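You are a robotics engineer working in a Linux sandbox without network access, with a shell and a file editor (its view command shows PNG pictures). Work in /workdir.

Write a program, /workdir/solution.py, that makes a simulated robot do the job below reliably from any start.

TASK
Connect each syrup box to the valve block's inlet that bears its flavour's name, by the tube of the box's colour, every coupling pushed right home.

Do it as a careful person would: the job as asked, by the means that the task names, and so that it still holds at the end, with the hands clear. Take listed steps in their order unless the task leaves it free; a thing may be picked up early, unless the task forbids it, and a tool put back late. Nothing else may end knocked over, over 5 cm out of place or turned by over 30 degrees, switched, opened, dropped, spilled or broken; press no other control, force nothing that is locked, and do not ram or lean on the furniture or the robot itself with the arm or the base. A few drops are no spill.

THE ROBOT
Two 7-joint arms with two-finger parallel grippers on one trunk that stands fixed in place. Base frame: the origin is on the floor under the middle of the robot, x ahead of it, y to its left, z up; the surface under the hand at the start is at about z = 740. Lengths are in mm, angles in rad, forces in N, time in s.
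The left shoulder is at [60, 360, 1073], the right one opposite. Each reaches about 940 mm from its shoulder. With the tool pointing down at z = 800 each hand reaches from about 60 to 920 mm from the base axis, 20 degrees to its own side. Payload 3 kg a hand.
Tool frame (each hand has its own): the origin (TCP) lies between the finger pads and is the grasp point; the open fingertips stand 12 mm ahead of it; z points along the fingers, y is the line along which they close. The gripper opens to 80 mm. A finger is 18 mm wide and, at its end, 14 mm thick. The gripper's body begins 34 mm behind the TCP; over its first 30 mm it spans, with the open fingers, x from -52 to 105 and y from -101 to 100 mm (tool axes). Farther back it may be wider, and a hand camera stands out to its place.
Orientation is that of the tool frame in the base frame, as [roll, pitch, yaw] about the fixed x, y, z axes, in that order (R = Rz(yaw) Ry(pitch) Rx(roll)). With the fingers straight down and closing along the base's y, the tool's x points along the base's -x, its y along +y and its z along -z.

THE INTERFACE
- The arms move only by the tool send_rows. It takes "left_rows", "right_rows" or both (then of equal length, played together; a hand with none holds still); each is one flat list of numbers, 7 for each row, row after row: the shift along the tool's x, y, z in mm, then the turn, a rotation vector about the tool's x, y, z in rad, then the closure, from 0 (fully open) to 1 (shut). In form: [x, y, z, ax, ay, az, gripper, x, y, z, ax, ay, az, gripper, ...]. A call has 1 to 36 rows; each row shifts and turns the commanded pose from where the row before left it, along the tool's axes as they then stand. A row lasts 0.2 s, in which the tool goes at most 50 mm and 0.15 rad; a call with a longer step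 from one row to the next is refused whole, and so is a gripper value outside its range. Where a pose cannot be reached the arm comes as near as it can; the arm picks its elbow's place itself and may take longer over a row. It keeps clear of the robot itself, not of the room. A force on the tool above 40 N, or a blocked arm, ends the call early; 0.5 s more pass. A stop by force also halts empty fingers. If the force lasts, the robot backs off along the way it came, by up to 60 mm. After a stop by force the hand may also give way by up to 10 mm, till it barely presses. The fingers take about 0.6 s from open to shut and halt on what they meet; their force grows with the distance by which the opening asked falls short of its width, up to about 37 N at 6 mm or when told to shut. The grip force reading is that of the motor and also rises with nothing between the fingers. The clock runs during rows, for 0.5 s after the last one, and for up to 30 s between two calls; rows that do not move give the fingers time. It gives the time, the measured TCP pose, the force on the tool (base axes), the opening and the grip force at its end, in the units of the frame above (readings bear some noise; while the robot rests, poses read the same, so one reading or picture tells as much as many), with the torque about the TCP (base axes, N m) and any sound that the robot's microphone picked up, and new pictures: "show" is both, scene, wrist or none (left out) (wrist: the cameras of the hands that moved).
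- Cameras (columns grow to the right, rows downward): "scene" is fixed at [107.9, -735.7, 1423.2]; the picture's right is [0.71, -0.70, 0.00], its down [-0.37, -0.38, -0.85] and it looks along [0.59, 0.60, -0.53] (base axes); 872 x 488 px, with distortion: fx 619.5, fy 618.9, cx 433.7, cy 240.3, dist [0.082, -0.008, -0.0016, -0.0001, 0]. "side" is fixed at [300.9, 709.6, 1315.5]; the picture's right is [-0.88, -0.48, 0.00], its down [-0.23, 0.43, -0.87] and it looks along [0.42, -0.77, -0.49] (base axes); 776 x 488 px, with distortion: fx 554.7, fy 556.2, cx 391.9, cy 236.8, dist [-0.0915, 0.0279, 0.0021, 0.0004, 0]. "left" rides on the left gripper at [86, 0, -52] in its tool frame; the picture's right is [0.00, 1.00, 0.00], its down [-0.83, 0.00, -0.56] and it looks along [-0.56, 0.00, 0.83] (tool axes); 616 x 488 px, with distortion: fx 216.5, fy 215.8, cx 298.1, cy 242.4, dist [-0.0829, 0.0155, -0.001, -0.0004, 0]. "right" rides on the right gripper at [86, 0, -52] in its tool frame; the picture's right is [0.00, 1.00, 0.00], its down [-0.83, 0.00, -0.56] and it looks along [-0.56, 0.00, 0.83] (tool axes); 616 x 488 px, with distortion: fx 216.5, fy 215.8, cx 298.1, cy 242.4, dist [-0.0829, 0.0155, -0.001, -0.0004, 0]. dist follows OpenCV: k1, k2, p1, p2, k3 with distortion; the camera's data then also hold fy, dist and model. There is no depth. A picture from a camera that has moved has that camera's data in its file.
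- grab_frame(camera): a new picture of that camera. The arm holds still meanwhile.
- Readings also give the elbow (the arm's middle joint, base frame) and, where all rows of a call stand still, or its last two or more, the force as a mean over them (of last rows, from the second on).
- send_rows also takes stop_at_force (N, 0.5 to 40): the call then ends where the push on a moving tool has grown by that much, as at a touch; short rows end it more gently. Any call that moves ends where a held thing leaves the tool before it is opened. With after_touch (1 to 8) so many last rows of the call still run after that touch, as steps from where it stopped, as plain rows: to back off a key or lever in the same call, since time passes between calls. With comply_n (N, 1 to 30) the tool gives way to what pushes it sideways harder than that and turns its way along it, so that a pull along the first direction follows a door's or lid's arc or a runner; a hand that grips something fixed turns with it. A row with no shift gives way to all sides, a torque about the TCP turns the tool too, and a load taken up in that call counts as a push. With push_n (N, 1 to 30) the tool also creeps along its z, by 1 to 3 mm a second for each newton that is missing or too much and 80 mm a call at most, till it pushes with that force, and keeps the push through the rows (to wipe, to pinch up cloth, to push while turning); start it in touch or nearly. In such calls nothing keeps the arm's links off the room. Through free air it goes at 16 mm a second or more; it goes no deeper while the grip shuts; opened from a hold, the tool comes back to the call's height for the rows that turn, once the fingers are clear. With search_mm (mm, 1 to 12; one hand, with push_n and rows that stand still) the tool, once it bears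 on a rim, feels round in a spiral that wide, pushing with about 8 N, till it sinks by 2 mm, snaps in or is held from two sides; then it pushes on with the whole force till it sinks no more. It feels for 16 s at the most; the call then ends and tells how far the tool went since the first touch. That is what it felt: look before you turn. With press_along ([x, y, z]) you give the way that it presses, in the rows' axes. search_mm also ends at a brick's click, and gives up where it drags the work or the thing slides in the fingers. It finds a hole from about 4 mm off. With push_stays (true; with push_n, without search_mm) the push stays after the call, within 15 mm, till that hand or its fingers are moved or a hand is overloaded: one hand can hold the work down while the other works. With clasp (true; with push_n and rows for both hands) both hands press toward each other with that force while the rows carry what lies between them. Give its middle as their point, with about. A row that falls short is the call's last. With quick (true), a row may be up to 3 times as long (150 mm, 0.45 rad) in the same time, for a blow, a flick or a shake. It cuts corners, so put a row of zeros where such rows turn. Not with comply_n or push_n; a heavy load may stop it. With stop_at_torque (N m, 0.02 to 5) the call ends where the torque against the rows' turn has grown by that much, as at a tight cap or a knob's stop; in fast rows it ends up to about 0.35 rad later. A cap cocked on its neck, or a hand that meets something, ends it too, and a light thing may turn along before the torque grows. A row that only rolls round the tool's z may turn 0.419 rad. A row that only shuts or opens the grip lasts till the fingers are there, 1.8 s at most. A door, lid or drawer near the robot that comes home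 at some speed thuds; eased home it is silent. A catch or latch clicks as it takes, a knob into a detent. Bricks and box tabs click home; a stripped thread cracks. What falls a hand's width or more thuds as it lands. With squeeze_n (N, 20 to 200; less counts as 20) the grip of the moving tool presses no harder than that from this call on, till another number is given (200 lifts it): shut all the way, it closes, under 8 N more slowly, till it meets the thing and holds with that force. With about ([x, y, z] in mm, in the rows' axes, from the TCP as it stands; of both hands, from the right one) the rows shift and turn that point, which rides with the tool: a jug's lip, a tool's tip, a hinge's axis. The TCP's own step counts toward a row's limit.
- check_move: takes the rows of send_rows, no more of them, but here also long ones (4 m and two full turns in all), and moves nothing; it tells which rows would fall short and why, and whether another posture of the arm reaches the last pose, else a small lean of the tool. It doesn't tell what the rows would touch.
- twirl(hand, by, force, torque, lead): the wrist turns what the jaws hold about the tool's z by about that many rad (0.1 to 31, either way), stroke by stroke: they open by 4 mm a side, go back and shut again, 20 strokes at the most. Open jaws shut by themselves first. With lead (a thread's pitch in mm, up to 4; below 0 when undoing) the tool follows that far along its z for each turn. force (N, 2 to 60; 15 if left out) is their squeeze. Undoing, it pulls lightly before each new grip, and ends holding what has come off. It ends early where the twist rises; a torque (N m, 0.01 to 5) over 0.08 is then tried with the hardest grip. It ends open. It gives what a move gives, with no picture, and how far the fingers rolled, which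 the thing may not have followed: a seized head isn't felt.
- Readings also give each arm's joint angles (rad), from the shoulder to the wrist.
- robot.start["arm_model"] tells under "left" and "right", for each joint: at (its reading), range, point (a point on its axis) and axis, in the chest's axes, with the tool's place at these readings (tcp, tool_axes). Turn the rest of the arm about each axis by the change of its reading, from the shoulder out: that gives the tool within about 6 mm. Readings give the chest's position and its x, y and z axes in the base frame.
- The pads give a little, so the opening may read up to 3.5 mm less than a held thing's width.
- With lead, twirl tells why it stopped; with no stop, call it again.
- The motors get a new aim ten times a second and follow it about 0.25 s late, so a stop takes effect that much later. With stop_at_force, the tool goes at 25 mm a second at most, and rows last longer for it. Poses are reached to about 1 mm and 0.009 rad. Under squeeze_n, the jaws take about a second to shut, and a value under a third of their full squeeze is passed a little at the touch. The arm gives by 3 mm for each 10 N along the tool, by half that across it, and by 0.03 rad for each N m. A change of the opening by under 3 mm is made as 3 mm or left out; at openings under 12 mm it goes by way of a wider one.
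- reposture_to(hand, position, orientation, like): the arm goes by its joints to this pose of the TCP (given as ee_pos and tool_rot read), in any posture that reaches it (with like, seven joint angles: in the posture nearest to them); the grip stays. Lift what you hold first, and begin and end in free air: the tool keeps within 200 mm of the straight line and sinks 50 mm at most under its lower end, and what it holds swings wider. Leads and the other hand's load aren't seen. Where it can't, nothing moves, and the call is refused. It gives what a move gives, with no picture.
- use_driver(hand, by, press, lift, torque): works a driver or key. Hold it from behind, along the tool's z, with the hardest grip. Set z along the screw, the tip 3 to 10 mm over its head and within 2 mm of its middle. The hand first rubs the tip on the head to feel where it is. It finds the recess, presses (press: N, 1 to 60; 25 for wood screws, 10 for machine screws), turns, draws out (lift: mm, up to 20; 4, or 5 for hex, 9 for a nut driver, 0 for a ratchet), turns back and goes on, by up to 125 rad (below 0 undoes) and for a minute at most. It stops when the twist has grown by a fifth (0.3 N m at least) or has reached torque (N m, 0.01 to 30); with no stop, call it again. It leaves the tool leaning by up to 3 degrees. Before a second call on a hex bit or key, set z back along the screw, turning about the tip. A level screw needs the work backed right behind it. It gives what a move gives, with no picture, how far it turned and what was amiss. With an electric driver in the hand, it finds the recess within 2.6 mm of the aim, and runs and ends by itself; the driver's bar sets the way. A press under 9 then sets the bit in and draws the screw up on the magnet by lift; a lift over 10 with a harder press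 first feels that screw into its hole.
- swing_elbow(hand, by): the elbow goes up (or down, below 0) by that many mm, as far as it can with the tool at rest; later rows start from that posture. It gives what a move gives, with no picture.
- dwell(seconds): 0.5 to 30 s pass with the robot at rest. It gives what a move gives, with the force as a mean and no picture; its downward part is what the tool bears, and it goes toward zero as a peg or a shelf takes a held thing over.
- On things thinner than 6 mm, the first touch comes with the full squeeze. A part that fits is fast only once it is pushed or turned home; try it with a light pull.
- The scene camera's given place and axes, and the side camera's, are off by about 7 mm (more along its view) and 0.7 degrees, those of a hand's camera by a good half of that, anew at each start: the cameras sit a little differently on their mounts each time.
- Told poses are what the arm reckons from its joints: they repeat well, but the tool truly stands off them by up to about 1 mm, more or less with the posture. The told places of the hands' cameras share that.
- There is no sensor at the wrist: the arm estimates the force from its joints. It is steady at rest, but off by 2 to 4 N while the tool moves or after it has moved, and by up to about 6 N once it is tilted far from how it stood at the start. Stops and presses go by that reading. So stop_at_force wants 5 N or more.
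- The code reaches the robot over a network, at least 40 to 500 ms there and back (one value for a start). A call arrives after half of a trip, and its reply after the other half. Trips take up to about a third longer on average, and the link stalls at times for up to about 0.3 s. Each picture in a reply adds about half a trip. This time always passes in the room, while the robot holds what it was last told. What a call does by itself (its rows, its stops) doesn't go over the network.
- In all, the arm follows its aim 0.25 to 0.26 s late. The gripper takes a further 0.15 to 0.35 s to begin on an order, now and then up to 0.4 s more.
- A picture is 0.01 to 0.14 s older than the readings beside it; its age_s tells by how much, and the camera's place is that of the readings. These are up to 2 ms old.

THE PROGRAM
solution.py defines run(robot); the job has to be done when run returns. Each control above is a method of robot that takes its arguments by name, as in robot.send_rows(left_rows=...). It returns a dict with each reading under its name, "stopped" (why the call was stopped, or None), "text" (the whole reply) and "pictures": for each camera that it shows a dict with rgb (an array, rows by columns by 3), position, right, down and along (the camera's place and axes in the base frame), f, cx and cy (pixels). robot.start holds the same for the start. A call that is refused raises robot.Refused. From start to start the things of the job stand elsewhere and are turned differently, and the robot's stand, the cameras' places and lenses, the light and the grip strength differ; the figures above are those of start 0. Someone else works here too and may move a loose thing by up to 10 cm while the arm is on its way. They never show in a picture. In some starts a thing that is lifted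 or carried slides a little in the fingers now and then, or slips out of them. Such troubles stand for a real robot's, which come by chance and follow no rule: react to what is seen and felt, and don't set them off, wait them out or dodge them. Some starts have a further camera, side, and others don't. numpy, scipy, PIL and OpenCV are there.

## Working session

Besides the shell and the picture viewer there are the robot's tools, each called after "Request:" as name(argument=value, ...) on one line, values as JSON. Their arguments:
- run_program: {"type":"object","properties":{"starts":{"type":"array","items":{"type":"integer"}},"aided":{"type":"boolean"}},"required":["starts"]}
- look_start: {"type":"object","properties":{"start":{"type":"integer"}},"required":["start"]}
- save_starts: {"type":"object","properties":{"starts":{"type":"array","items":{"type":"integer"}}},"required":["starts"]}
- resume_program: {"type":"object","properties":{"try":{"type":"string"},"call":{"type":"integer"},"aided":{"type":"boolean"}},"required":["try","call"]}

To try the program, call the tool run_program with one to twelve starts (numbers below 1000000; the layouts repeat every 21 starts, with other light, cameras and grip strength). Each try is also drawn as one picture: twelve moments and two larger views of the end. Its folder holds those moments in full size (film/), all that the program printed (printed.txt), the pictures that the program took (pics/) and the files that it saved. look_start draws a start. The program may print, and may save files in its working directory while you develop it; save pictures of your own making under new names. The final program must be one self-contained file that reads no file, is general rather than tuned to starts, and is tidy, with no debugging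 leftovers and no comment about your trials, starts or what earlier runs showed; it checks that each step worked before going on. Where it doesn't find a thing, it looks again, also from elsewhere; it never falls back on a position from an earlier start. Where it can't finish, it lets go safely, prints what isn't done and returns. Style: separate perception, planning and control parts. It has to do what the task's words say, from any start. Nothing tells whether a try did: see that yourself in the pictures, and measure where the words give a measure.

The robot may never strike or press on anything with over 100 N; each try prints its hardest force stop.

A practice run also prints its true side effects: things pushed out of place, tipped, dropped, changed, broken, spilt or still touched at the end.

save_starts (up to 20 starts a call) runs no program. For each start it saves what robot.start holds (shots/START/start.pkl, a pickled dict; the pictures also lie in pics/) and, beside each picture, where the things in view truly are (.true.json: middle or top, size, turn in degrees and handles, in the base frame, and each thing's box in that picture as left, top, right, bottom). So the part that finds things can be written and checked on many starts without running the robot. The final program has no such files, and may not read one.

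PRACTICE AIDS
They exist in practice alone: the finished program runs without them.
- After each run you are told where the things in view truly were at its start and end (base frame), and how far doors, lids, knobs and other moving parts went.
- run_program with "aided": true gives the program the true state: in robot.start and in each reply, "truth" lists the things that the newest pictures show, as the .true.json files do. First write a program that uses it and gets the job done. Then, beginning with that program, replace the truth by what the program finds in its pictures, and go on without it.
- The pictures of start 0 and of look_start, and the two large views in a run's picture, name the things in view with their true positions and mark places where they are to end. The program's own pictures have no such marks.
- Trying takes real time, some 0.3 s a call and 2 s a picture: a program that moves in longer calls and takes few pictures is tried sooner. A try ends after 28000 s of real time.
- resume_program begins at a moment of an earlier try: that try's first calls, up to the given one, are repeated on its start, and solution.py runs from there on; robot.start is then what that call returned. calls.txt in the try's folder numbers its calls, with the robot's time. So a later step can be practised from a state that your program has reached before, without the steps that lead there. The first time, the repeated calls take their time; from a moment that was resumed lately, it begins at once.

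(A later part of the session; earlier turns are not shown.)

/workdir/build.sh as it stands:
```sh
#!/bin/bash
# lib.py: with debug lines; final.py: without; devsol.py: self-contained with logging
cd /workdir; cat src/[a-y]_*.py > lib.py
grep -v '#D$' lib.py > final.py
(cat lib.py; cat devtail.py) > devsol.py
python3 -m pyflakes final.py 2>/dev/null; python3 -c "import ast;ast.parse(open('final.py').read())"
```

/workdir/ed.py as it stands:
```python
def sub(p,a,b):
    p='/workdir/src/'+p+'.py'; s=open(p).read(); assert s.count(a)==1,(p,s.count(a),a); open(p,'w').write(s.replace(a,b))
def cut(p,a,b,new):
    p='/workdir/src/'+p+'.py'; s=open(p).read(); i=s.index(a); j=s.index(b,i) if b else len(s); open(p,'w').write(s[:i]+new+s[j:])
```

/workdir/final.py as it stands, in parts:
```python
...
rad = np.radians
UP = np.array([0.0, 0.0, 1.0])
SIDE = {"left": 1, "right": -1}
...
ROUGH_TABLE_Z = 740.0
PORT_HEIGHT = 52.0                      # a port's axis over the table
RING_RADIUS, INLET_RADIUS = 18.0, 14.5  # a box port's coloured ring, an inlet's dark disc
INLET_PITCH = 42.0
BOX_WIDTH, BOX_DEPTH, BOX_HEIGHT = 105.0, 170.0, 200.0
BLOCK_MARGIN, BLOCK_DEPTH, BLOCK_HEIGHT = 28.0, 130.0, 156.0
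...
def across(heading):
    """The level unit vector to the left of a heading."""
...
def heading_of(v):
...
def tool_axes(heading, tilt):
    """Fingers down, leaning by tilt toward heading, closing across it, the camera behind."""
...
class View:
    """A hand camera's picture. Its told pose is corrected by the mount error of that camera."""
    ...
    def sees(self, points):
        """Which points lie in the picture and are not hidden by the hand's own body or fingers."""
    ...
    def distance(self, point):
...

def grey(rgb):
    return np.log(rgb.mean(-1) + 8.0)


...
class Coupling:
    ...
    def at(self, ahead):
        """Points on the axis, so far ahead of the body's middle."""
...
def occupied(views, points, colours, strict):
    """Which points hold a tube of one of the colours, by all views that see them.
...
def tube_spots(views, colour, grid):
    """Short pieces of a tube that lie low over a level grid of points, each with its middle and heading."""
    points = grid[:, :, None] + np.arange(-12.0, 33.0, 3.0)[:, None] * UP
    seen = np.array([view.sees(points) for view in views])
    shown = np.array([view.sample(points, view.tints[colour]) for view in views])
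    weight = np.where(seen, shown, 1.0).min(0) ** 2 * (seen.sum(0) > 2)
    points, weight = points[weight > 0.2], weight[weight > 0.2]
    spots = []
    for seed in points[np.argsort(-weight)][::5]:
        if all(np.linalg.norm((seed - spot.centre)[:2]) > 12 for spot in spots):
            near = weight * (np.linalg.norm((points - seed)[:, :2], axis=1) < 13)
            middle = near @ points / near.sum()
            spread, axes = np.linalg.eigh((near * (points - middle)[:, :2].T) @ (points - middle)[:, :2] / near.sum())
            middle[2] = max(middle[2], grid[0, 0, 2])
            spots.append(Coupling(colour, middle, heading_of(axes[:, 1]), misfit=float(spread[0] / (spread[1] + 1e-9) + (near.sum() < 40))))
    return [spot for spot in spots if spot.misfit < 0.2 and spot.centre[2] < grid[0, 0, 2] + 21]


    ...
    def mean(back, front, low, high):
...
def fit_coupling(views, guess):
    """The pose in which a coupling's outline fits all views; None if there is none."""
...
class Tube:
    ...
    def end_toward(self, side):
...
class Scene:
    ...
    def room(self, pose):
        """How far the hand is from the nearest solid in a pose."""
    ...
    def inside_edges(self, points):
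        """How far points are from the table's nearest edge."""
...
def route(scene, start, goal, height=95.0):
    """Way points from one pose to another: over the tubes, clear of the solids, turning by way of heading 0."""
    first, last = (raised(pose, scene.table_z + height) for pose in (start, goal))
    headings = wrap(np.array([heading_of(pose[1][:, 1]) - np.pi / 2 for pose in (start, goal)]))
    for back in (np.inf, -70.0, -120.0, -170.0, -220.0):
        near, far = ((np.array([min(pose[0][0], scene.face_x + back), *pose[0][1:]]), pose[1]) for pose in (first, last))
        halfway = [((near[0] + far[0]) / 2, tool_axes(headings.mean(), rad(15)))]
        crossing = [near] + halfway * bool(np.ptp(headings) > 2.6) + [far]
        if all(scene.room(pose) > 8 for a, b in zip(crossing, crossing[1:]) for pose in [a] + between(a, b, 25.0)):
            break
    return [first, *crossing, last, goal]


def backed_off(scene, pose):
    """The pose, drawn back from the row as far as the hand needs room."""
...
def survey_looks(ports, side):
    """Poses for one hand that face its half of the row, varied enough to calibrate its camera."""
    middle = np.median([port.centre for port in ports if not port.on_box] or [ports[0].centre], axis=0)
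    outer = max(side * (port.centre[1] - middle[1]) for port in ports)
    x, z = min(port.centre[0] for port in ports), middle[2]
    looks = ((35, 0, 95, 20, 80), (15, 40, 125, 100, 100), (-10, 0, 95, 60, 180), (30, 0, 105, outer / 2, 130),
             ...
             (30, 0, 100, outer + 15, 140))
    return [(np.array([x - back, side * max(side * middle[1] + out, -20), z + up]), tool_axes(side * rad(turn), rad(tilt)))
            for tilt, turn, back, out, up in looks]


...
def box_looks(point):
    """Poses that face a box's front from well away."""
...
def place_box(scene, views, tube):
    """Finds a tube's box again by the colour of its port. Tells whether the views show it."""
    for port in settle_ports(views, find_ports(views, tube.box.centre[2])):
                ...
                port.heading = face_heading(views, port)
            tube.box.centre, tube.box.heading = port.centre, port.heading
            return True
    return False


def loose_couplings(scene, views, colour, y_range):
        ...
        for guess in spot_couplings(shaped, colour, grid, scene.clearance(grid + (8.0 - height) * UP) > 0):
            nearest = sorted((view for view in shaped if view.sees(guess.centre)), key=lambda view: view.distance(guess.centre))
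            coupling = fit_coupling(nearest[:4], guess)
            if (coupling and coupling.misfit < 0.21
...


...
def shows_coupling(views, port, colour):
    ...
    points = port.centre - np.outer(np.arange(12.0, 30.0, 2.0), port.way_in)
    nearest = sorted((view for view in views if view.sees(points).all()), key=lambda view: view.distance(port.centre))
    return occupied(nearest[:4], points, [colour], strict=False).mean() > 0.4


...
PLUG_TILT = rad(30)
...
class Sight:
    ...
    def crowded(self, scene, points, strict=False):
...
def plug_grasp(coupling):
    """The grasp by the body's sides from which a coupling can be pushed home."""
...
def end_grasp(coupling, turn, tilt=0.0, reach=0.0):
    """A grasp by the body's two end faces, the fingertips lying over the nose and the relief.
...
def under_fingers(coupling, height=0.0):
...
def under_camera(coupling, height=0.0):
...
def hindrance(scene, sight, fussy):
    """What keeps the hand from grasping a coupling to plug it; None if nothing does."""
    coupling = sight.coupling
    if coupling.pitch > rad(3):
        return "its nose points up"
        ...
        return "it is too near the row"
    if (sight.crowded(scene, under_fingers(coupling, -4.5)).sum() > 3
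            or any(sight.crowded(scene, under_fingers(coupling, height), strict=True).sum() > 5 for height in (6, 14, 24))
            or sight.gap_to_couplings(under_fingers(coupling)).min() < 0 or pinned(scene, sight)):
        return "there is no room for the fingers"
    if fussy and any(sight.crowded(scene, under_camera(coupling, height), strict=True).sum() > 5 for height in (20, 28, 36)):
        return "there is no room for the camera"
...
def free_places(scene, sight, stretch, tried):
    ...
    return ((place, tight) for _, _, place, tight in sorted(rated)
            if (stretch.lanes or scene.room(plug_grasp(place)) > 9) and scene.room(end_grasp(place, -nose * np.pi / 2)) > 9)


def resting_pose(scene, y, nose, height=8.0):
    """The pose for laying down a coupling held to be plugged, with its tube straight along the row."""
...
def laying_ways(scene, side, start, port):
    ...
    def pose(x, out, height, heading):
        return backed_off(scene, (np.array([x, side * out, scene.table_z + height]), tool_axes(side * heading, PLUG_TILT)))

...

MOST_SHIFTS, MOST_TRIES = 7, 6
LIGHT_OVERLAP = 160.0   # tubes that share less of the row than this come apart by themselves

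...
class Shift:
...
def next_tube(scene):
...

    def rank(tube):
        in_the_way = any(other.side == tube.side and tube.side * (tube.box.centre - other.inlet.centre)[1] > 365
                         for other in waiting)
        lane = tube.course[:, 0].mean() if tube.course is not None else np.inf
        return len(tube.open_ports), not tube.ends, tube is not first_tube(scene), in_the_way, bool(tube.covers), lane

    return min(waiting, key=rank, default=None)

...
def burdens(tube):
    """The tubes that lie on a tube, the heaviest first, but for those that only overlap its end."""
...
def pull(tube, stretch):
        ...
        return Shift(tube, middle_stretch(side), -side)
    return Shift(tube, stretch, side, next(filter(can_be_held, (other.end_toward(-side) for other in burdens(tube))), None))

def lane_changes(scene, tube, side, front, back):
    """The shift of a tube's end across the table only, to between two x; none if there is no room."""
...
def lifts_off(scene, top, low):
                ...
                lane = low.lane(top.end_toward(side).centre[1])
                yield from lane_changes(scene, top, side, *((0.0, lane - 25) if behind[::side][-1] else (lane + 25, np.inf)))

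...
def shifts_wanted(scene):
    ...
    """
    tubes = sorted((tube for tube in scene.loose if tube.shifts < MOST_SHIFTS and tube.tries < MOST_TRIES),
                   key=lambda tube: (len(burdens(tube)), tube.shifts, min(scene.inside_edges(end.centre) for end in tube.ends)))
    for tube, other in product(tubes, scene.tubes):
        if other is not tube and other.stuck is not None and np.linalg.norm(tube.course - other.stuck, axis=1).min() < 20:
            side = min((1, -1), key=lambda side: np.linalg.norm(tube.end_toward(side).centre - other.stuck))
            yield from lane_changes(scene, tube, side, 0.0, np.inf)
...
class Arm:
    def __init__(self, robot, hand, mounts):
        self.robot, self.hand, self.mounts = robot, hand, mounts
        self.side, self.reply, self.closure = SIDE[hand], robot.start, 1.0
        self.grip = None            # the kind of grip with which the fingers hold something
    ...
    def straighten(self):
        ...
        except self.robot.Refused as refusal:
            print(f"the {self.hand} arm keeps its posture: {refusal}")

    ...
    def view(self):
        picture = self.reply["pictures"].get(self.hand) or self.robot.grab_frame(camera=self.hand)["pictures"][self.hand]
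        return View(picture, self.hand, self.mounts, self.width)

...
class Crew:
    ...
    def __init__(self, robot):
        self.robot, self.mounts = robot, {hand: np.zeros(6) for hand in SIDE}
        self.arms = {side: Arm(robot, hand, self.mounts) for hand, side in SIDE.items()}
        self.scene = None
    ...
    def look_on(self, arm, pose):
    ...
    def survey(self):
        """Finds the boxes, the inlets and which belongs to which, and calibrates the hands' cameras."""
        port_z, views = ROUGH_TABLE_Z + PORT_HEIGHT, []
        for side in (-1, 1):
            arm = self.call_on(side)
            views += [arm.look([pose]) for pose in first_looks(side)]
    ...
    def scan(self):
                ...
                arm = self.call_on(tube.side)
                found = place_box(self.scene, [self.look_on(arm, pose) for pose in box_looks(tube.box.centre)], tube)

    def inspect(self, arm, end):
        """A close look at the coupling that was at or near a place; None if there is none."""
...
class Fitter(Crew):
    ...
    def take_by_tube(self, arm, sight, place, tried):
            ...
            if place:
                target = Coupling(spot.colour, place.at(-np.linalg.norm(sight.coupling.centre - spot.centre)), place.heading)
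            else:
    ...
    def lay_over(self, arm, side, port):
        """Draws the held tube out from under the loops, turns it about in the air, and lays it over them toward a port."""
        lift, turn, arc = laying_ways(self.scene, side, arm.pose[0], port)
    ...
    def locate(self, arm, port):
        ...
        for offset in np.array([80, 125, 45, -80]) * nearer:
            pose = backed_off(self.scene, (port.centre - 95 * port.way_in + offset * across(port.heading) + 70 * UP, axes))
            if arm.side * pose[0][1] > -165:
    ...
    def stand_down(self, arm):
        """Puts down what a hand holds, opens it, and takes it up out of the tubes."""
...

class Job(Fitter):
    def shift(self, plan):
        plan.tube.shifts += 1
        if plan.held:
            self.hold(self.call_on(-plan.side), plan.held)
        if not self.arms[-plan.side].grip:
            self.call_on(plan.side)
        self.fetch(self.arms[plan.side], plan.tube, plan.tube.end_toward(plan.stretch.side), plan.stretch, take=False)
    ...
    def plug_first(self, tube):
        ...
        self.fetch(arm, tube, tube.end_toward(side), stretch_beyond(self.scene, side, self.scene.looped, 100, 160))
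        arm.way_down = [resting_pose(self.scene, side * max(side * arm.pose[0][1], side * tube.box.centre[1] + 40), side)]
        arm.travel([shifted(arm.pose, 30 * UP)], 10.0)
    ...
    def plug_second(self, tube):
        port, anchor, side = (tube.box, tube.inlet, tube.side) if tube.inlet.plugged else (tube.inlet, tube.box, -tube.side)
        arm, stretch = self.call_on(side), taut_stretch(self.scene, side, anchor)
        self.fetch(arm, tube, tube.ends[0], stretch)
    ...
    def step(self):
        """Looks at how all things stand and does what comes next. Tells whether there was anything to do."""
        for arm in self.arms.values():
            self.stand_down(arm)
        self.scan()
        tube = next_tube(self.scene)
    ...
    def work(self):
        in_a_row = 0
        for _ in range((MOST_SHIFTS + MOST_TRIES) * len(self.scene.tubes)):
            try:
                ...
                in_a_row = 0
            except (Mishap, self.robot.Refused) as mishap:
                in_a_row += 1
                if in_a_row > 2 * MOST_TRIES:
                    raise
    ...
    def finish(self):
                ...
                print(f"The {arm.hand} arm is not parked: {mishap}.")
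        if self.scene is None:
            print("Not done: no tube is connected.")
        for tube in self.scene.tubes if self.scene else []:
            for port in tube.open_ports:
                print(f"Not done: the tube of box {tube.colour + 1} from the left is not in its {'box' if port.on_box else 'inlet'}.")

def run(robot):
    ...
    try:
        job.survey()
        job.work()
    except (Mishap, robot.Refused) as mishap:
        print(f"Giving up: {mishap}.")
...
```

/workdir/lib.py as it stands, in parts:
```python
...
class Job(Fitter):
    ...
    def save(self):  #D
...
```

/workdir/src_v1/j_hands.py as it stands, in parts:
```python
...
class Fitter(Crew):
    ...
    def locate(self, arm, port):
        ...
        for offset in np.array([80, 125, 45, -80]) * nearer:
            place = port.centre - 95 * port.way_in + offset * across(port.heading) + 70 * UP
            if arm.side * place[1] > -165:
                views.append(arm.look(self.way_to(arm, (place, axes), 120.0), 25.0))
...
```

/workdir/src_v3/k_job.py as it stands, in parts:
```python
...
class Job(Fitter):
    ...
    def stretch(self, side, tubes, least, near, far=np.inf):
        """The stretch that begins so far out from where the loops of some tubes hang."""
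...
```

```bash
cd /workdir && rm -rf src_v6 && cp -r src src_v6 && cat > /tmp/e3.py <<'EOF'
import sys; sys.path.insert(0,'/workdir')
from ed import *
sub('e_tubes','''            spots.append(Coupling(colour, middle, heading_of(axes[:, 1]), misfit=float(spread[0] / (spread[1] + 1e-9) + (near.sum() < 40))))
''','''            misfit = float(spread[0] / (spread[1] + 1e-9) + (near.sum() < 40))
            spots.append(Coupling(colour, middle, heading_of(axes[:, 1]), misfit=misfit))
''')
sub('f_scene','''        near, far = ((np.array([min(pose[0][0], scene.face_x + back), *pose[0][1:]]), pose[1]) for pose in (first, last))''',
'''        near, far = ((np.minimum(pose[0], [scene.face_x + back, np.inf, np.inf]), pose[1]) for pose in (first, last))''')
sub('f_scene','''    return [(np.array([x - back, side * max(side * middle[1] + out, -20), z + up]), tool_axes(side * rad(turn), rad(tilt)))
            for tilt, turn, back, out, up in looks]''','''    return [(np.array([x - back, side * max(side * middle[1] + out, -20), z + up]),
             tool_axes(side * rad(turn), rad(tilt))) for tilt, turn, back, out, up in looks]''')
sub('f_scene','''            nearest = sorted((view for view in shaped if view.sees(guess.centre)), key=lambda view: view.distance(guess.centre))
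            coupling = fit_coupling(nearest[:4], guess)''','''            coupling = fit_coupling(nearest_views(shaped, guess.centre)[:4], guess)''')
sub('f_scene','''    nearest = sorted((view for view in views if view.sees(points).all()), key=lambda view: view.distance(port.centre))
    return occupied(nearest[:4], points, [colour], strict=False).mean() > 0.4''','''    return occupied(nearest_views(views, points)[:4], points, [colour], strict=False).mean() > 0.4''')
sub('b_view','''def grey(rgb):''','''def nearest_views(views, points):
    """The views that see a point or all of several, the nearest first."""
    middle = np.reshape(points, (-1, 3)).mean(0)
    return sorted((view for view in views if view.sees(points).all()), key=lambda view: view.distance(middle))


def grey(rgb):''')
sub('f_scene','''            tube.box.centre, tube.box.heading = port.centre, port.heading
            return True''','''            if np.linalg.norm(port.centre - tube.box.centre) > 3.5 or abs(port.heading - tube.box.heading) > rad(4):
                tube.box.centre, tube.box.heading = port.centre, port.heading
            return True''')
sub('g_grasps','''    coupling = sight.coupling
    if coupling.pitch > rad(3):''','''    def aloft(zone, heights):
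        return any(sight.crowded(scene, zone(coupling, height), strict=True).sum() > 5 for height in heights)

    coupling = sight.coupling
    if coupling.pitch > rad(3):''')
sub('g_grasps','''    if (sight.crowded(scene, under_fingers(coupling, -4.5)).sum() > 3
            or any(sight.crowded(scene, under_fingers(coupling, height), strict=True).sum() > 5 for height in (6, 14, 24))
''','''    if (sight.crowded(scene, under_fingers(coupling, -4.5)).sum() > 3 or aloft(under_fingers, (6, 14, 24))
''')
sub('g_grasps','''    if fussy and any(sight.crowded(scene, under_camera(coupling, height), strict=True).sum() > 5 for height in (20, 28, 36)):''',
'''    if fussy and aloft(under_camera, (20, 28, 36)):''')
sub('g_grasps','''            if (stretch.lanes or scene.room(plug_grasp(place)) > 9) and scene.room(end_grasp(place, -nose * np.pi / 2)) > 9)''',
'''            if (stretch.lanes or scene.room(plug_grasp(place)) > 9)
            and scene.room(end_grasp(place, -nose * np.pi / 2)) > 9)''')
sub('g_grasps','''        return backed_off(scene, (np.array([x, side * out, scene.table_z + height]), tool_axes(side * heading, PLUG_TILT)))''',
'''        place = np.array([x, side * out, scene.table_z + height])
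        return backed_off(scene, (place, tool_axes(side * heading, PLUG_TILT)))''')
sub('g_order','''    return Shift(tube, stretch, side, next(filter(can_be_held, (other.end_toward(-side) for other in burdens(tube))), None))''',
'''    far_ends = [other.end_toward(-side) for other in burdens(tube)]
    return Shift(tube, stretch, side, next(filter(can_be_held, far_ends), None))''')
sub('g_order','''                yield from lane_changes(scene, top, side, *((0.0, lane - 25) if behind[::side][-1] else (lane + 25, np.inf)))''',
'''                beyond = (0.0, lane - 25) if behind[::side][-1] else (lane + 25, np.inf)
                yield from lane_changes(scene, top, side, *beyond)''')
sub('g_order','''    tubes = sorted((tube for tube in scene.loose if tube.shifts < MOST_SHIFTS and tube.tries < MOST_TRIES),
                   key=lambda tube: (len(burdens(tube)), tube.shifts, min(scene.inside_edges(end.centre) for end in tube.ends)))
    for tube, other in product(tubes, scene.tubes):
        if other is not tube and other.stuck is not None and np.linalg.norm(tube.course - other.stuck, axis=1).min() < 20:
''','''    def rank(tube):
        return len(burdens(tube)), tube.shifts, min(scene.inside_edges(end.centre) for end in tube.ends)

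    tubes = sorted((tube for tube in scene.loose if tube.shifts < MOST_SHIFTS and tube.tries < MOST_TRIES), key=rank)
    for tube, other in product(tubes, (other for other in scene.tubes if other.stuck is not None)):
        if other is not tube and np.linalg.norm(tube.course - other.stuck, axis=1).min() < 20:
''')
sub('h_arm','''        picture = self.reply["pictures"].get(self.hand) or self.robot.grab_frame(camera=self.hand)["pictures"][self.hand]
        return View(picture, self.hand, self.mounts, self.width)''','''        reply = self.reply if self.hand in self.reply["pictures"] else self.robot.grab_frame(camera=self.hand)
        return View(reply["pictures"][self.hand], self.hand, self.mounts, self.width)''')
sub('j_hands','''                target = Coupling(spot.colour, place.at(-np.linalg.norm(sight.coupling.centre - spot.centre)), place.heading)''',
'''                behind = np.linalg.norm(sight.coupling.centre - spot.centre)
                target = Coupling(spot.colour, place.at(-behind), place.heading)''')
sub('j_hands','''"""Draws the held tube out from under the loops, turns it about in the air, and lays it over them toward a port."""''',
'''"""Draws the held tube from under the loops, turns it about in the air, and lays it over them toward a port."""''')
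sub('j_hands','''            pose = backed_off(self.scene, (port.centre - 95 * port.way_in + offset * across(port.heading) + 70 * UP, axes))''',
'''            place = port.centre - 95 * port.way_in + offset * across(port.heading) + 70 * UP
            pose = backed_off(self.scene, (place, axes))''')
sub('k_job','''        arm.way_down = [resting_pose(self.scene, side * max(side * arm.pose[0][1], side * tube.box.centre[1] + 40), side)]''',
'''        out = max(side * arm.pose[0][1], side * tube.box.centre[1] + 40)
        arm.way_down = [resting_pose(self.scene, side * out, side)]''')
sub('k_job','''        port, anchor, side = (tube.box, tube.inlet, tube.side) if tube.inlet.plugged else (tube.inlet, tube.box, -tube.side)
''','''        port, anchor = (tube.box, tube.inlet) if tube.inlet.plugged else (tube.inlet, tube.box)
        side = tube.side if port.on_box else -tube.side
''')
sub('k_job','''                print(f"Not done: the tube of box {tube.colour + 1} from the left is not in its {'box' if port.on_box else 'inlet'}.")''',
'''                name = "box" if port.on_box else "inlet"
                print(f"Not done: the tube of box {tube.colour + 1} from the left is not in its {name}.")''')
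sub('h_arm','''        self.robot, self.hand, self.mounts = robot, hand, mounts
''','''        self.robot, self.hand, self.mounts = robot, hand, mounts
''')
sub('k_job','''class Job(Fitter):
''','''class Job(Fitter):
    @property
    def setbacks(self):
        """What may go wrong in a step: a mishap, a refused call, or a fit to pictures that show too little."""
        return Mishap, self.robot.Refused, ValueError, IndexError

''')
sub('k_job','''            except (Mishap, self.robot.Refused) as mishap:
                in_a_row += 1''','''            except self.setbacks as mishap:
                in_a_row += 1''')
sub('k_job','''            except (Mishap, self.robot.Refused) as mishap:
                print(f"The {arm.hand}''','''            except self.setbacks as mishap:
                print(f"The {arm.hand}''')
sub('k_job','except (Mishap, robot.Refused) as mishap:','except job.setbacks as mishap:')
sub('h_arm','print(f"the {self.hand} arm keeps its posture: {refusal}")','print(f"The {self.hand} arm keeps its posture: {refusal}")')
EOF
python3 /tmp/e3.py && ./build.sh && awk 'length>120 {print FNR": "length}' final.py; cat > t_names.py <<'EOF'
import ast,re,collections
src=open('final.py').read(); tree=ast.parse(src)
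words=collections.Counter(re.findall(r'[A-Za-z_]\w*',re.sub(r'""".*?"""|#.*','',src,flags=re.S*0)))
for n in ast.walk(tree):
    if isinstance(n,(ast.FunctionDef,ast.ClassDef)) and words[n.name]<2: print('unused def',n.name)
    if isinstance(n,ast.FunctionDef):
        st={x.id for x in ast.walk(n) if isinstance(x,ast.Name) and isinstance(x.ctx,ast.Store)}|{a.arg for a in n.args.args}
        ld={x.id for x in ast.walk(n) if isinstance(x,ast.Name) and isinstance(x.ctx,ast.Load)}
        if st-ld-{'_','self'}: print(n.name,'unused',st-ld-{'_','self'})
for n in tree.body:
    if isinstance(n,ast.Assign):
        for x in ast.walk(n.targets[0]):
            if isinstance(x,ast.Name) and words[x.id]<2: print('unused const',x.id)
import builtins,final
g=set(vars(final))|set(vars(builtins))
def check(n,scope):
    loc=scope|{x.id for x in ast.walk(n) if isinstance(x,ast.Name) and isinstance(x.ctx,ast.Store)}|{x.arg for x in ast.walk(n) if isinstance(x,ast.arg)}|{x.name for x in ast.walk(n) if isinstance(x,(ast.FunctionDef,ast.ExceptHandler))}
    bad={x.id for x in ast.walk(n) if isinstance(x,ast.Name)}-loc
    if bad: print('undefined',n.name,bad)
for n in tree.body:
    for f in ([n] if isinstance(n,ast.FunctionDef) else n.body if isinstance(n,ast.ClassDef) else []):
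        if isinstance(f,ast.FunctionDef): check(f,g)
EOF
python3 t_names.py; timeout 100 python3 t_next.py 035_start33,2; sed -n '/^class Fitter/,/^class Job/p' final.py | sed -n '1,25p;140,215p'
```

```text
scan unused {'found'}
unused const INLET_PITCH
035_start33 36 r~p@230:764,-174/721,362 y~p@-216:655,-372/589,173 g~r@-90b@5:752,-375/778,167 b~r@-75g@74:719,-279/757,263 p~:632,-255/700,284 | p>676,-524(22) r>L707,-174(49) g<L635,167(233) p>676,-524(22) y<628,503(21) r<634,503(130)Hp b>658,-524(175)Hr
035_start33 68 r~:764,-174/721,362 y~:641,-369/574,170 g~r@-92b@6:751,-378/778,167 b~r@-77g@74:718,-279/752,263 p~:661,-528/674,14 | y<628,503(28) r<670,503(30) r>L707,-174(30) g<L671,167(177) y<628,503(28) r<670,503(30) b>688,-524(183)Hr
class Fitter(Crew):
    def take(self, arm, pose, grip):
        """Goes down to a pose and shuts the fingers. Tells whether they hold a thing of the expected width."""
        arm.closure = 1 - grip.opening / 80
        above = shifted(pose, 22 * UP)
        arm.travel(self.way_to(arm, above, 0.0 if np.linalg.norm(arm.pose[0] - pose[0]) < 80 else 95.0), 30.0, rest=1)
        arm.settle(above, 0.8)
        arm.move([shifted(pose, -grip.press * UP)], 4.0, stop_at_force=12.0, rest=1)
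        shut = arm.pose[0][2] < pose[0][2] + 2.8 and not arm.set_opening(0.0, squeeze_n=grip.squeeze)
        if not (shut and grip.widths[0] < arm.width < grip.widths[1]):
            self.let_go(arm, grip.opening)
            return False
        arm.grip, arm.way_down = grip, [pose]
        return True

    def take_to_plug(self, arm, coupling):
        if not self.take(arm, plug_grasp(coupling), BY_SIDES):
            return False
        arm.tip = (coupling.at(BODY / 2 + NOSE) - arm.pose[0]) @ arm.pose[1] * [1, 0, 1]
        return True

    def last_look(self, arm, sight, pose, grip):
        """The coupling as measured with one more look from just above a pose."""
        arm.closure = 1 - grip.opening / 80
        view = self.look(arm, shifted(pose, 65 * UP))

    def locate(self, arm, port):
        """Measures a port again, from where the held tube does not hide it."""
        axes = tool_axes(port.heading, PLUG_TILT)
        nearer = np.sign((arm.pose[0] - port.centre) @ across(port.heading)) or arm.side
        views = []
        for offset in np.array([80, 125, 45, -80]) * nearer:
            place = port.centre - 95 * port.way_in + offset * across(port.heading) + 70 * UP
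            pose = backed_off(self.scene, (place, axes))
            if arm.side * pose[0][1] > -165:
                views.append(arm.look(self.way_to(arm, pose, 120.0), 25.0))
                places = [at_height(*pair, port.centre) for pair in sightings(views, port)]
                if places and np.linalg.norm(np.mean(places, axis=0) - port.centre) < 3.5:
                    return
                if len(places) > 1:
                    port.centre = np.mean(places, axis=0)
                    return
        raise Mishap("the port is not where it was")

    def push_home(self, arm, port, axes, search):
        """Feels the held coupling into a port and pushes. Tells whether it snapped in; if not, it is drawn back."""
        def pose(depth):
            return plug_pose(port, arm.tip, axes, depth)

        def depth():
            return float((arm.pose[0] - pose(0)[0]) @ port.way_in)

        def press(push, twist=()):
            """Steers the force toward a straight push; twisting to and fro takes the friction out of it."""
            to_tool = arm.pose[1].T
            rows = [[*to_tool @ (GIVE * (arm.force - unloaded + push * port.way_in)), 0, 0, 0, 1.0]]
            rows += [[0, 0, 0, *to_tool @ (angle * port.way_in), 1.0] for angle in twist]
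            arm.send(rows + arm.still(2), about=arm.tip.tolist())
            arm.check_hold()

        far = np.linalg.norm(arm.pose[0] - pose(-50)[0]) > 60
        arm.travel(self.way_to(arm, shifted(pose(-50), 25 * UP), 120.0 * far) + [pose(-30)], 20.0, 0.08, rest=1)
        unloaded, arm.heard_snap = arm.force, False
        if not arm.move([pose(-8)], 5.0, stop_at_force=10.0, rest=1):
            arm.settle(pose(-8))
            unloaded = arm.force
        arm.send(arm.still(3), push_n=8.0, search_mm=search, press_along=(axes.T @ port.way_in).tolist())
        sag = pose(0)[0][2] - arm.pose[0][2]
        if depth() > 2 and abs(sag) > 2.5 and not arm.heard_snap:
            arm.move([shifted(arm.pose, sag * UP)], 1.5, stop_at_force=15.0, rest=1)
        for _ in range(3):
            if 2 < depth() < 9 and not arm.heard_snap:
                press(9.0, TWIST)
        found = depth()
        for push in (13, 15, 16, 17, 18, 19, 20, 21, 22):
            if push < 12 + found and depth() < min(found + 8, NOSE + 7) and not arm.heard_snap:
                press(push, TWIST)
        if arm.heard_snap:
            press(10.0)
            press(0.0)
        else:
            arm.travel([shifted(arm.pose, -(depth() + 30) * port.way_in)], 4.0)
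        return arm.heard_snap

    def plug(self, arm, port):
        for search in (6.0, 11.0):
            if port.on_box or search > 6:
                self.locate(arm, port)
            axes = next((axes for axes in plug_axes(self.scene, port, arm.tip)[:8]
                         if arm.reaches([plug_pose(port, arm.tip, axes, depth) for depth in (-30, NOSE + 12)])), None)
            if axes is None:
                raise Mishap("the port is out of reach")
            if self.push_home(arm, port, axes, search):
                port.plugged = True
                return self.let_go(arm, BY_SIDES.opening, -50 * axes[:, 2])
        raise Mishap("the coupling did not snap into the port")

    def unplug(self, arm, tube, port):
        if not self.take_to_plug(arm, Coupling(tube.colour, port.centre - BODY / 2 * port.way_in, port.heading)):
            raise Mishap("the plugged coupling could not be grasped")
        port.plugged = False
```

```bash
cd /workdir && cat > /tmp/e4.py <<'EOF'
import sys; sys.path.insert(0,'/workdir')
from ed import *
sub('a_head','INLET_PITCH = 42.0\n','')
sub('i_eyes','''                found = place_box(self.scene, [self.look_on(arm, pose) for pose in box_looks(tube.box.centre)], tube)
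                print("   box looked for", tube.colour, found, tube.box)  #D
''','''                if not place_box(self.scene, [self.look_on(arm, pose) for pose in box_looks(tube.box.centre)], tube):
                    print(f"The port of box {tube.colour + 1} from the left is not in sight.")
                print("   box looked for", tube.colour, tube.box)  #D
''')
sub('i_eyes','''        port_z, views = ROUGH_TABLE_Z + PORT_HEIGHT, []
''','''        port_z, views = ROUGH_TABLE_Z + PORT_HEIGHT, []
        self.mounts.update((hand, np.zeros(6)) for hand in SIDE)
''')
sub('i_eyes','''        self.robot, self.mounts = robot, {hand: np.zeros(6) for hand in SIDE}
''','''        self.robot, self.mounts = robot, {}
''')
sub('k_job','''        for arm in self.arms.values():
            self.stand_down(arm)
        self.save()  #D''','''        if self.scene is None:
            self.survey()
        for arm in self.arms.values():
            self.stand_down(arm)
        self.save()  #D''')
sub('k_job','''        for _ in range((MOST_SHIFTS + MOST_TRIES) * len(self.scene.tubes)):''','''        for _ in range(MOST_STEPS):''')
sub('k_job','''                if in_a_row > 2 * MOST_TRIES:''','''                if in_a_row > (2 * MOST_TRIES if self.scene else 2):''')
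sub('k_job','''        job.survey()
        job.work()''','''        job.work()''')
sub('g_order','MOST_SHIFTS, MOST_TRIES = 7, 6\n','MOST_SHIFTS, MOST_TRIES = 7, 6   # for each tube\nMOST_STEPS = 65\n')
sub('g_order','LIGHT_OVERLAP = 160.0   #','LIGHT_OVERLAP = 160.0            #')
EOF
python3 /tmp/e4.py && ./build.sh && python3 t_names.py; cat mock.py | head -40; sed -n '/^class Job/,$p' final.py
```

```text
import sys,pickle,glob
sys.path.insert(0,'/workdir')
import lib,numpy as np
from lib import *
np.set_printoptions(precision=1,suppress=True,linewidth=200)
class Robot:
    class Refused(Exception): pass
    def __init__(s):
        s.start=pickle.load(open('shots/0/start.pkl','rb')); s.r={k:v for k,v in s.start.items()}; s.r.update(stopped=None,text='',pictures={}); s.n=0; s.scene=None; s.trace=[]
    def send_rows(s,show=None,about=None,**kw):
        s.n+=1; s.r=dict(s.r); s.r['text']=''
        for h in SIDE:
            if h+'_rows' in kw:
                p=np.array(s.r[h+'_ee_pos'],float); R=Rotation.from_euler('xyz',s.r[h+'_tool_rot']).as_matrix()
                rows=np.array(kw[h+'_rows']).reshape(-1,7); assert len(rows)<=36
                for row in rows:
                    assert np.linalg.norm(row[:3])<=50 and np.linalg.norm(row[3:6])<=0.15
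                    a=np.zeros(3) if about is None else np.array(about)
                    q=p+R@a+R@row[:3]; R=R@Rotation.from_rotvec(row[3:6]).as_matrix(); p=q-R@a
                    s.trace.append(s.scene.room((p,R)))
                if kw.get('search_mm'): p=p+R@np.array(kw['press_along'])*19
                if about is not None: s.r['text']='snap'
                s.r[h+'_ee_pos']=p; s.r[h+'_tool_rot']=Rotation.from_matrix(R).as_euler('xyz'); s.r[h+'_gripper_width']=max(80*(1-row[6]),15)
        return s.r
    def check_move(s,**k): return dict(text='')
    def reposture_to(s,**k): return s.r
if __name__=='__main__':
  for r in (21,25,40):
    fs=sorted(glob.glob(f'/workdir/runs/027_start{r}/state*.pkl'),key=lambda f:int(f.split('state')[-1][:-4]))
    rob=Robot(); job=Job(rob); job.scene=rob.scene=s=pickle.load(open(fs[0],'rb'))['scene']
    job.locate=lambda a,p:None
    lib.print=lambda *a,**k:None
    for k in (3,1,4,0):
        t=s.tubes[k]; arm=job.call_on(t.side)
        c=Coupling(k,np.array([690,t.side*(s.brink(t.side)-80),748.]),t.side*np.pi/2)
        n=rob.n; rob.trace=[]
        job.take_to_plug(arm,c); job.lead_to_inlet(arm,t); a=min(rob.trace); rob.trace=[]
        job.unplug(arm,t,t.inlet); job.lead_to_inlet(arm,t); b=min(rob.trace);rob.trace=[]
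        job.take_to_plug(arm,t.ends[0]); arm.travel([shifted(arm.pose,80*UP)]); job.plug(arm,t.box); job.park(arm); c2=min(rob.trace)
        job.take_to_plug(arm,c); job.stand_down(arm)
class Job(Fitter):
    @property
    def setbacks(self):
        """What may go wrong in a step: a mishap, a refused call, or a fit to pictures that show too little."""
        return Mishap, self.robot.Refused, ValueError, IndexError

    def shift(self, plan):
        plan.tube.shifts += 1
        if plan.held:
            self.hold(self.call_on(-plan.side), plan.held)
        if not self.arms[-plan.side].grip:
            self.call_on(plan.side)
        self.fetch(self.arms[plan.side], plan.tube, plan.tube.end_toward(plan.stretch.side), plan.stretch, take=False)
        for tube in self.scene.tubes:
            tube.stuck = None

    def expect_tail(self, tube, port, side):
        centre = np.array([self.scene.face_x - 140, port.centre[1] + side * 430, self.scene.table_z + 8])
        tube.ends = [Coupling(tube.colour, centre, side * np.pi / 2)]

    def lead_to_inlet(self, arm, tube):
        self.lay_over(arm, tube.side, tube.inlet)
        self.plug(arm, tube.inlet)
        self.expect_tail(tube, tube.inlet, tube.side)

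    def plug_first(self, tube):
        """The first tube goes straight to its box, a later one to its inlet."""
        arm, side = self.call_on(tube.side), tube.side
        self.fetch(arm, tube, tube.end_toward(side), stretch_beyond(self.scene, side, self.scene.looped, 100, 160))
        out = max(side * arm.pose[0][1], side * tube.box.centre[1] + 40)
        arm.way_down = [resting_pose(self.scene, side * out, side)]
        arm.travel([shifted(arm.pose, 30 * UP)], 10.0)
        if tube is first_tube(self.scene):
            self.plug(arm, tube.box)
            self.expect_tail(tube, tube.box, -side)
        else:
            self.lead_to_inlet(arm, tube)

    def plug_second(self, tube):
        port, anchor = (tube.box, tube.inlet) if tube.inlet.plugged else (tube.inlet, tube.box)
        side = tube.side if port.on_box else -tube.side
        arm, stretch = self.call_on(side), taut_stretch(self.scene, side, anchor)
        self.fetch(arm, tube, tube.ends[0], stretch)
        arm.way_down = [resting_pose(self.scene, side * (stretch.far - 20), side)]
        arm.travel([shifted(arm.pose, 30 * UP)], 10.0)
        self.plug(arm, port)
        tube.ends = []

    def connect(self, tube):
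        """Takes a tube on from the state it is in. One whose loose end is off the table is laid out anew."""
        tube.tries, tube.course = tube.tries + 1, None
        if len(tube.open_ports) == 2:
            if not tube.ends:
                raise Mishap("no loose end of the tube is in sight")
            self.plug_first(tube)
        elif not tube.ends or self.scene.inside_edges(tube.ends[0].centre) < 0:
            arm = self.call_on(tube.side)
            self.unplug(arm, tube, tube.box if tube.box.plugged else tube.inlet)
            self.lead_to_inlet(arm, tube)
        self.plug_second(tube)

    def step(self):
        """Looks at how all things stand and does what comes next. Tells whether there was anything to do."""
        if self.scene is None:
            self.survey()
        for arm in self.arms.values():
            self.stand_down(arm)
        self.scan()
        tube = next_tube(self.scene)
        shift = tube and len(tube.open_ports) == 2 and next(shifts_wanted(self.scene), None)
        if shift:
            self.shift(shift)
        elif tube:
            self.connect(tube)
        return tube is not None

    def work(self):
        in_a_row = 0
        for _ in range(MOST_STEPS):
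            try:
                if not self.step():
                    return
                in_a_row = 0
            except self.setbacks as mishap:
                in_a_row += 1
                if in_a_row > (2 * MOST_TRIES if self.scene else 2):
                    raise
                print(f"Looking again, since {mishap}.")

    def finish(self):
        """Takes the hands away, and tells what is not done."""
        for arm in self.arms.values():
            try:
                if self.scene:
                    self.stand_down(arm)
                self.park(arm)
            except self.setbacks as mishap:
                print(f"The {arm.hand} arm is not parked: {mishap}.")
        if self.scene is None:
            print("Not done: no tube is connected.")
        for tube in self.scene.tubes if self.scene else []:
            for port in tube.open_ports:
                name = "box" if port.on_box else "inlet"
                print(f"Not done: the tube of box {tube.colour + 1} from the left is not in its {name}.")


def run(robot):
    job = Job(robot)
    try:
        job.work()
    except job.setbacks as mishap:
        print(f"Giving up: {mishap}.")
    finally:
        job.finish()
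```

```bash
cd /workdir && ./build.sh && python3 t_names.py; cp final.py solution.py; wc -l solution.py; head -80 solution.py; ls runs | tail -15
```

```text
1934 solution.py
"""Connects each syrup box to the valve inlet of its flavour by the tube of its colour.

Parts: geometry and the model of the things, perception, planning, control, and the job itself.
Lengths are in mm, angles in rad, forces in N, all in the base frame unless said otherwise.
"""
from dataclasses import dataclass, field
from itertools import product

import cv2
import numpy as np
from scipy import ndimage
from scipy.optimize import least_squares, linear_sum_assignment
from scipy.spatial.transform import Rotation

# ---------------------------------------------------------------------------------------------
# Geometry, and the model of the things
# ---------------------------------------------------------------------------------------------

rad = np.radians
UP = np.array([0.0, 0.0, 1.0])
SIDE = {"left": 1, "right": -1}
SHOULDER = np.array([60.0, 360.0])            # ahead, and out to its side
WRIST_BACK = 205.0                            # from the TCP, along the fingers
CAMERA_PLACE = np.array([86.0, 0.0, -52.0])   # in the tool frame

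ROUGH_TABLE_Z = 740.0
PORT_HEIGHT = 52.0                      # a port's axis over the table
RING_RADIUS, INLET_RADIUS = 18.0, 14.5  # a box port's coloured ring, an inlet's dark disc
BOX_WIDTH, BOX_DEPTH, BOX_HEIGHT = 105.0, 170.0, 200.0
BLOCK_MARGIN, BLOCK_DEPTH, BLOCK_HEIGHT = 28.0, 130.0, 156.0
NOSE, BODY, RELIEF = 16.0, 30.0, 8.0    # a coupling's parts, from its tip back
BODY_RADIUS, RELIEF_RADIUS, TUBE_RADIUS = 8.4, 4.8, 3.3
END_TO_END = 550.0                      # from the middle of a tube's one coupling to that of its other


def unit(v):
    return np.asarray(v, float) / np.linalg.norm(v)


def level(heading):
    """The level unit vector of a heading."""
    return np.array([np.cos(heading), np.sin(heading), 0.0])


def across(heading):
    """The level unit vector to the left of a heading."""
    return np.array([-np.sin(heading), np.cos(heading), 0.0])


def heading_of(v):
    return float(np.arctan2(v[1], v[0]))


def wrap(angle):
    return (angle + np.pi) % (2 * np.pi) - np.pi


def tool_axes(heading, tilt):
    """Fingers down, leaning by tilt toward heading, closing across it, the camera behind."""
    z = np.sin(tilt) * level(heading) - np.cos(tilt) * UP
    y = across(heading)
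    return np.column_stack([np.cross(y, z), y, z])


# ---------------------------------------------------------------------------------------------
# Perception: cameras
# ---------------------------------------------------------------------------------------------

class View:
    """A hand camera's picture. Its told pose is corrected by the mount error of that camera."""

    def __init__(self, picture, hand, mounts, opening=0.0):
        self.hand, self.mounts, self.opening = hand, mounts, opening
        self.rgb = np.asarray(picture["rgb"], np.float32)
        u, _, vt = np.linalg.svd(np.column_stack([picture[k] for k in ("right", "down", "along")]))
        self.told = np.asarray(picture["position"], float), u @ vt
        self.focal = np.array([picture["f"], picture.get("fy", picture["f"])], float)
        self.centre = np.array([picture["cx"], picture["cy"]], float)
        self.dist = np.asarray(picture.get("dist", np.zeros(5)), float)

034_start92
034_start95
034_start97
035_start26
035_start27
035_start30
035_start33
035_start38
035_start39
035_start54
035_start56
035_start57
035_start59
035_start66
035_start73
```

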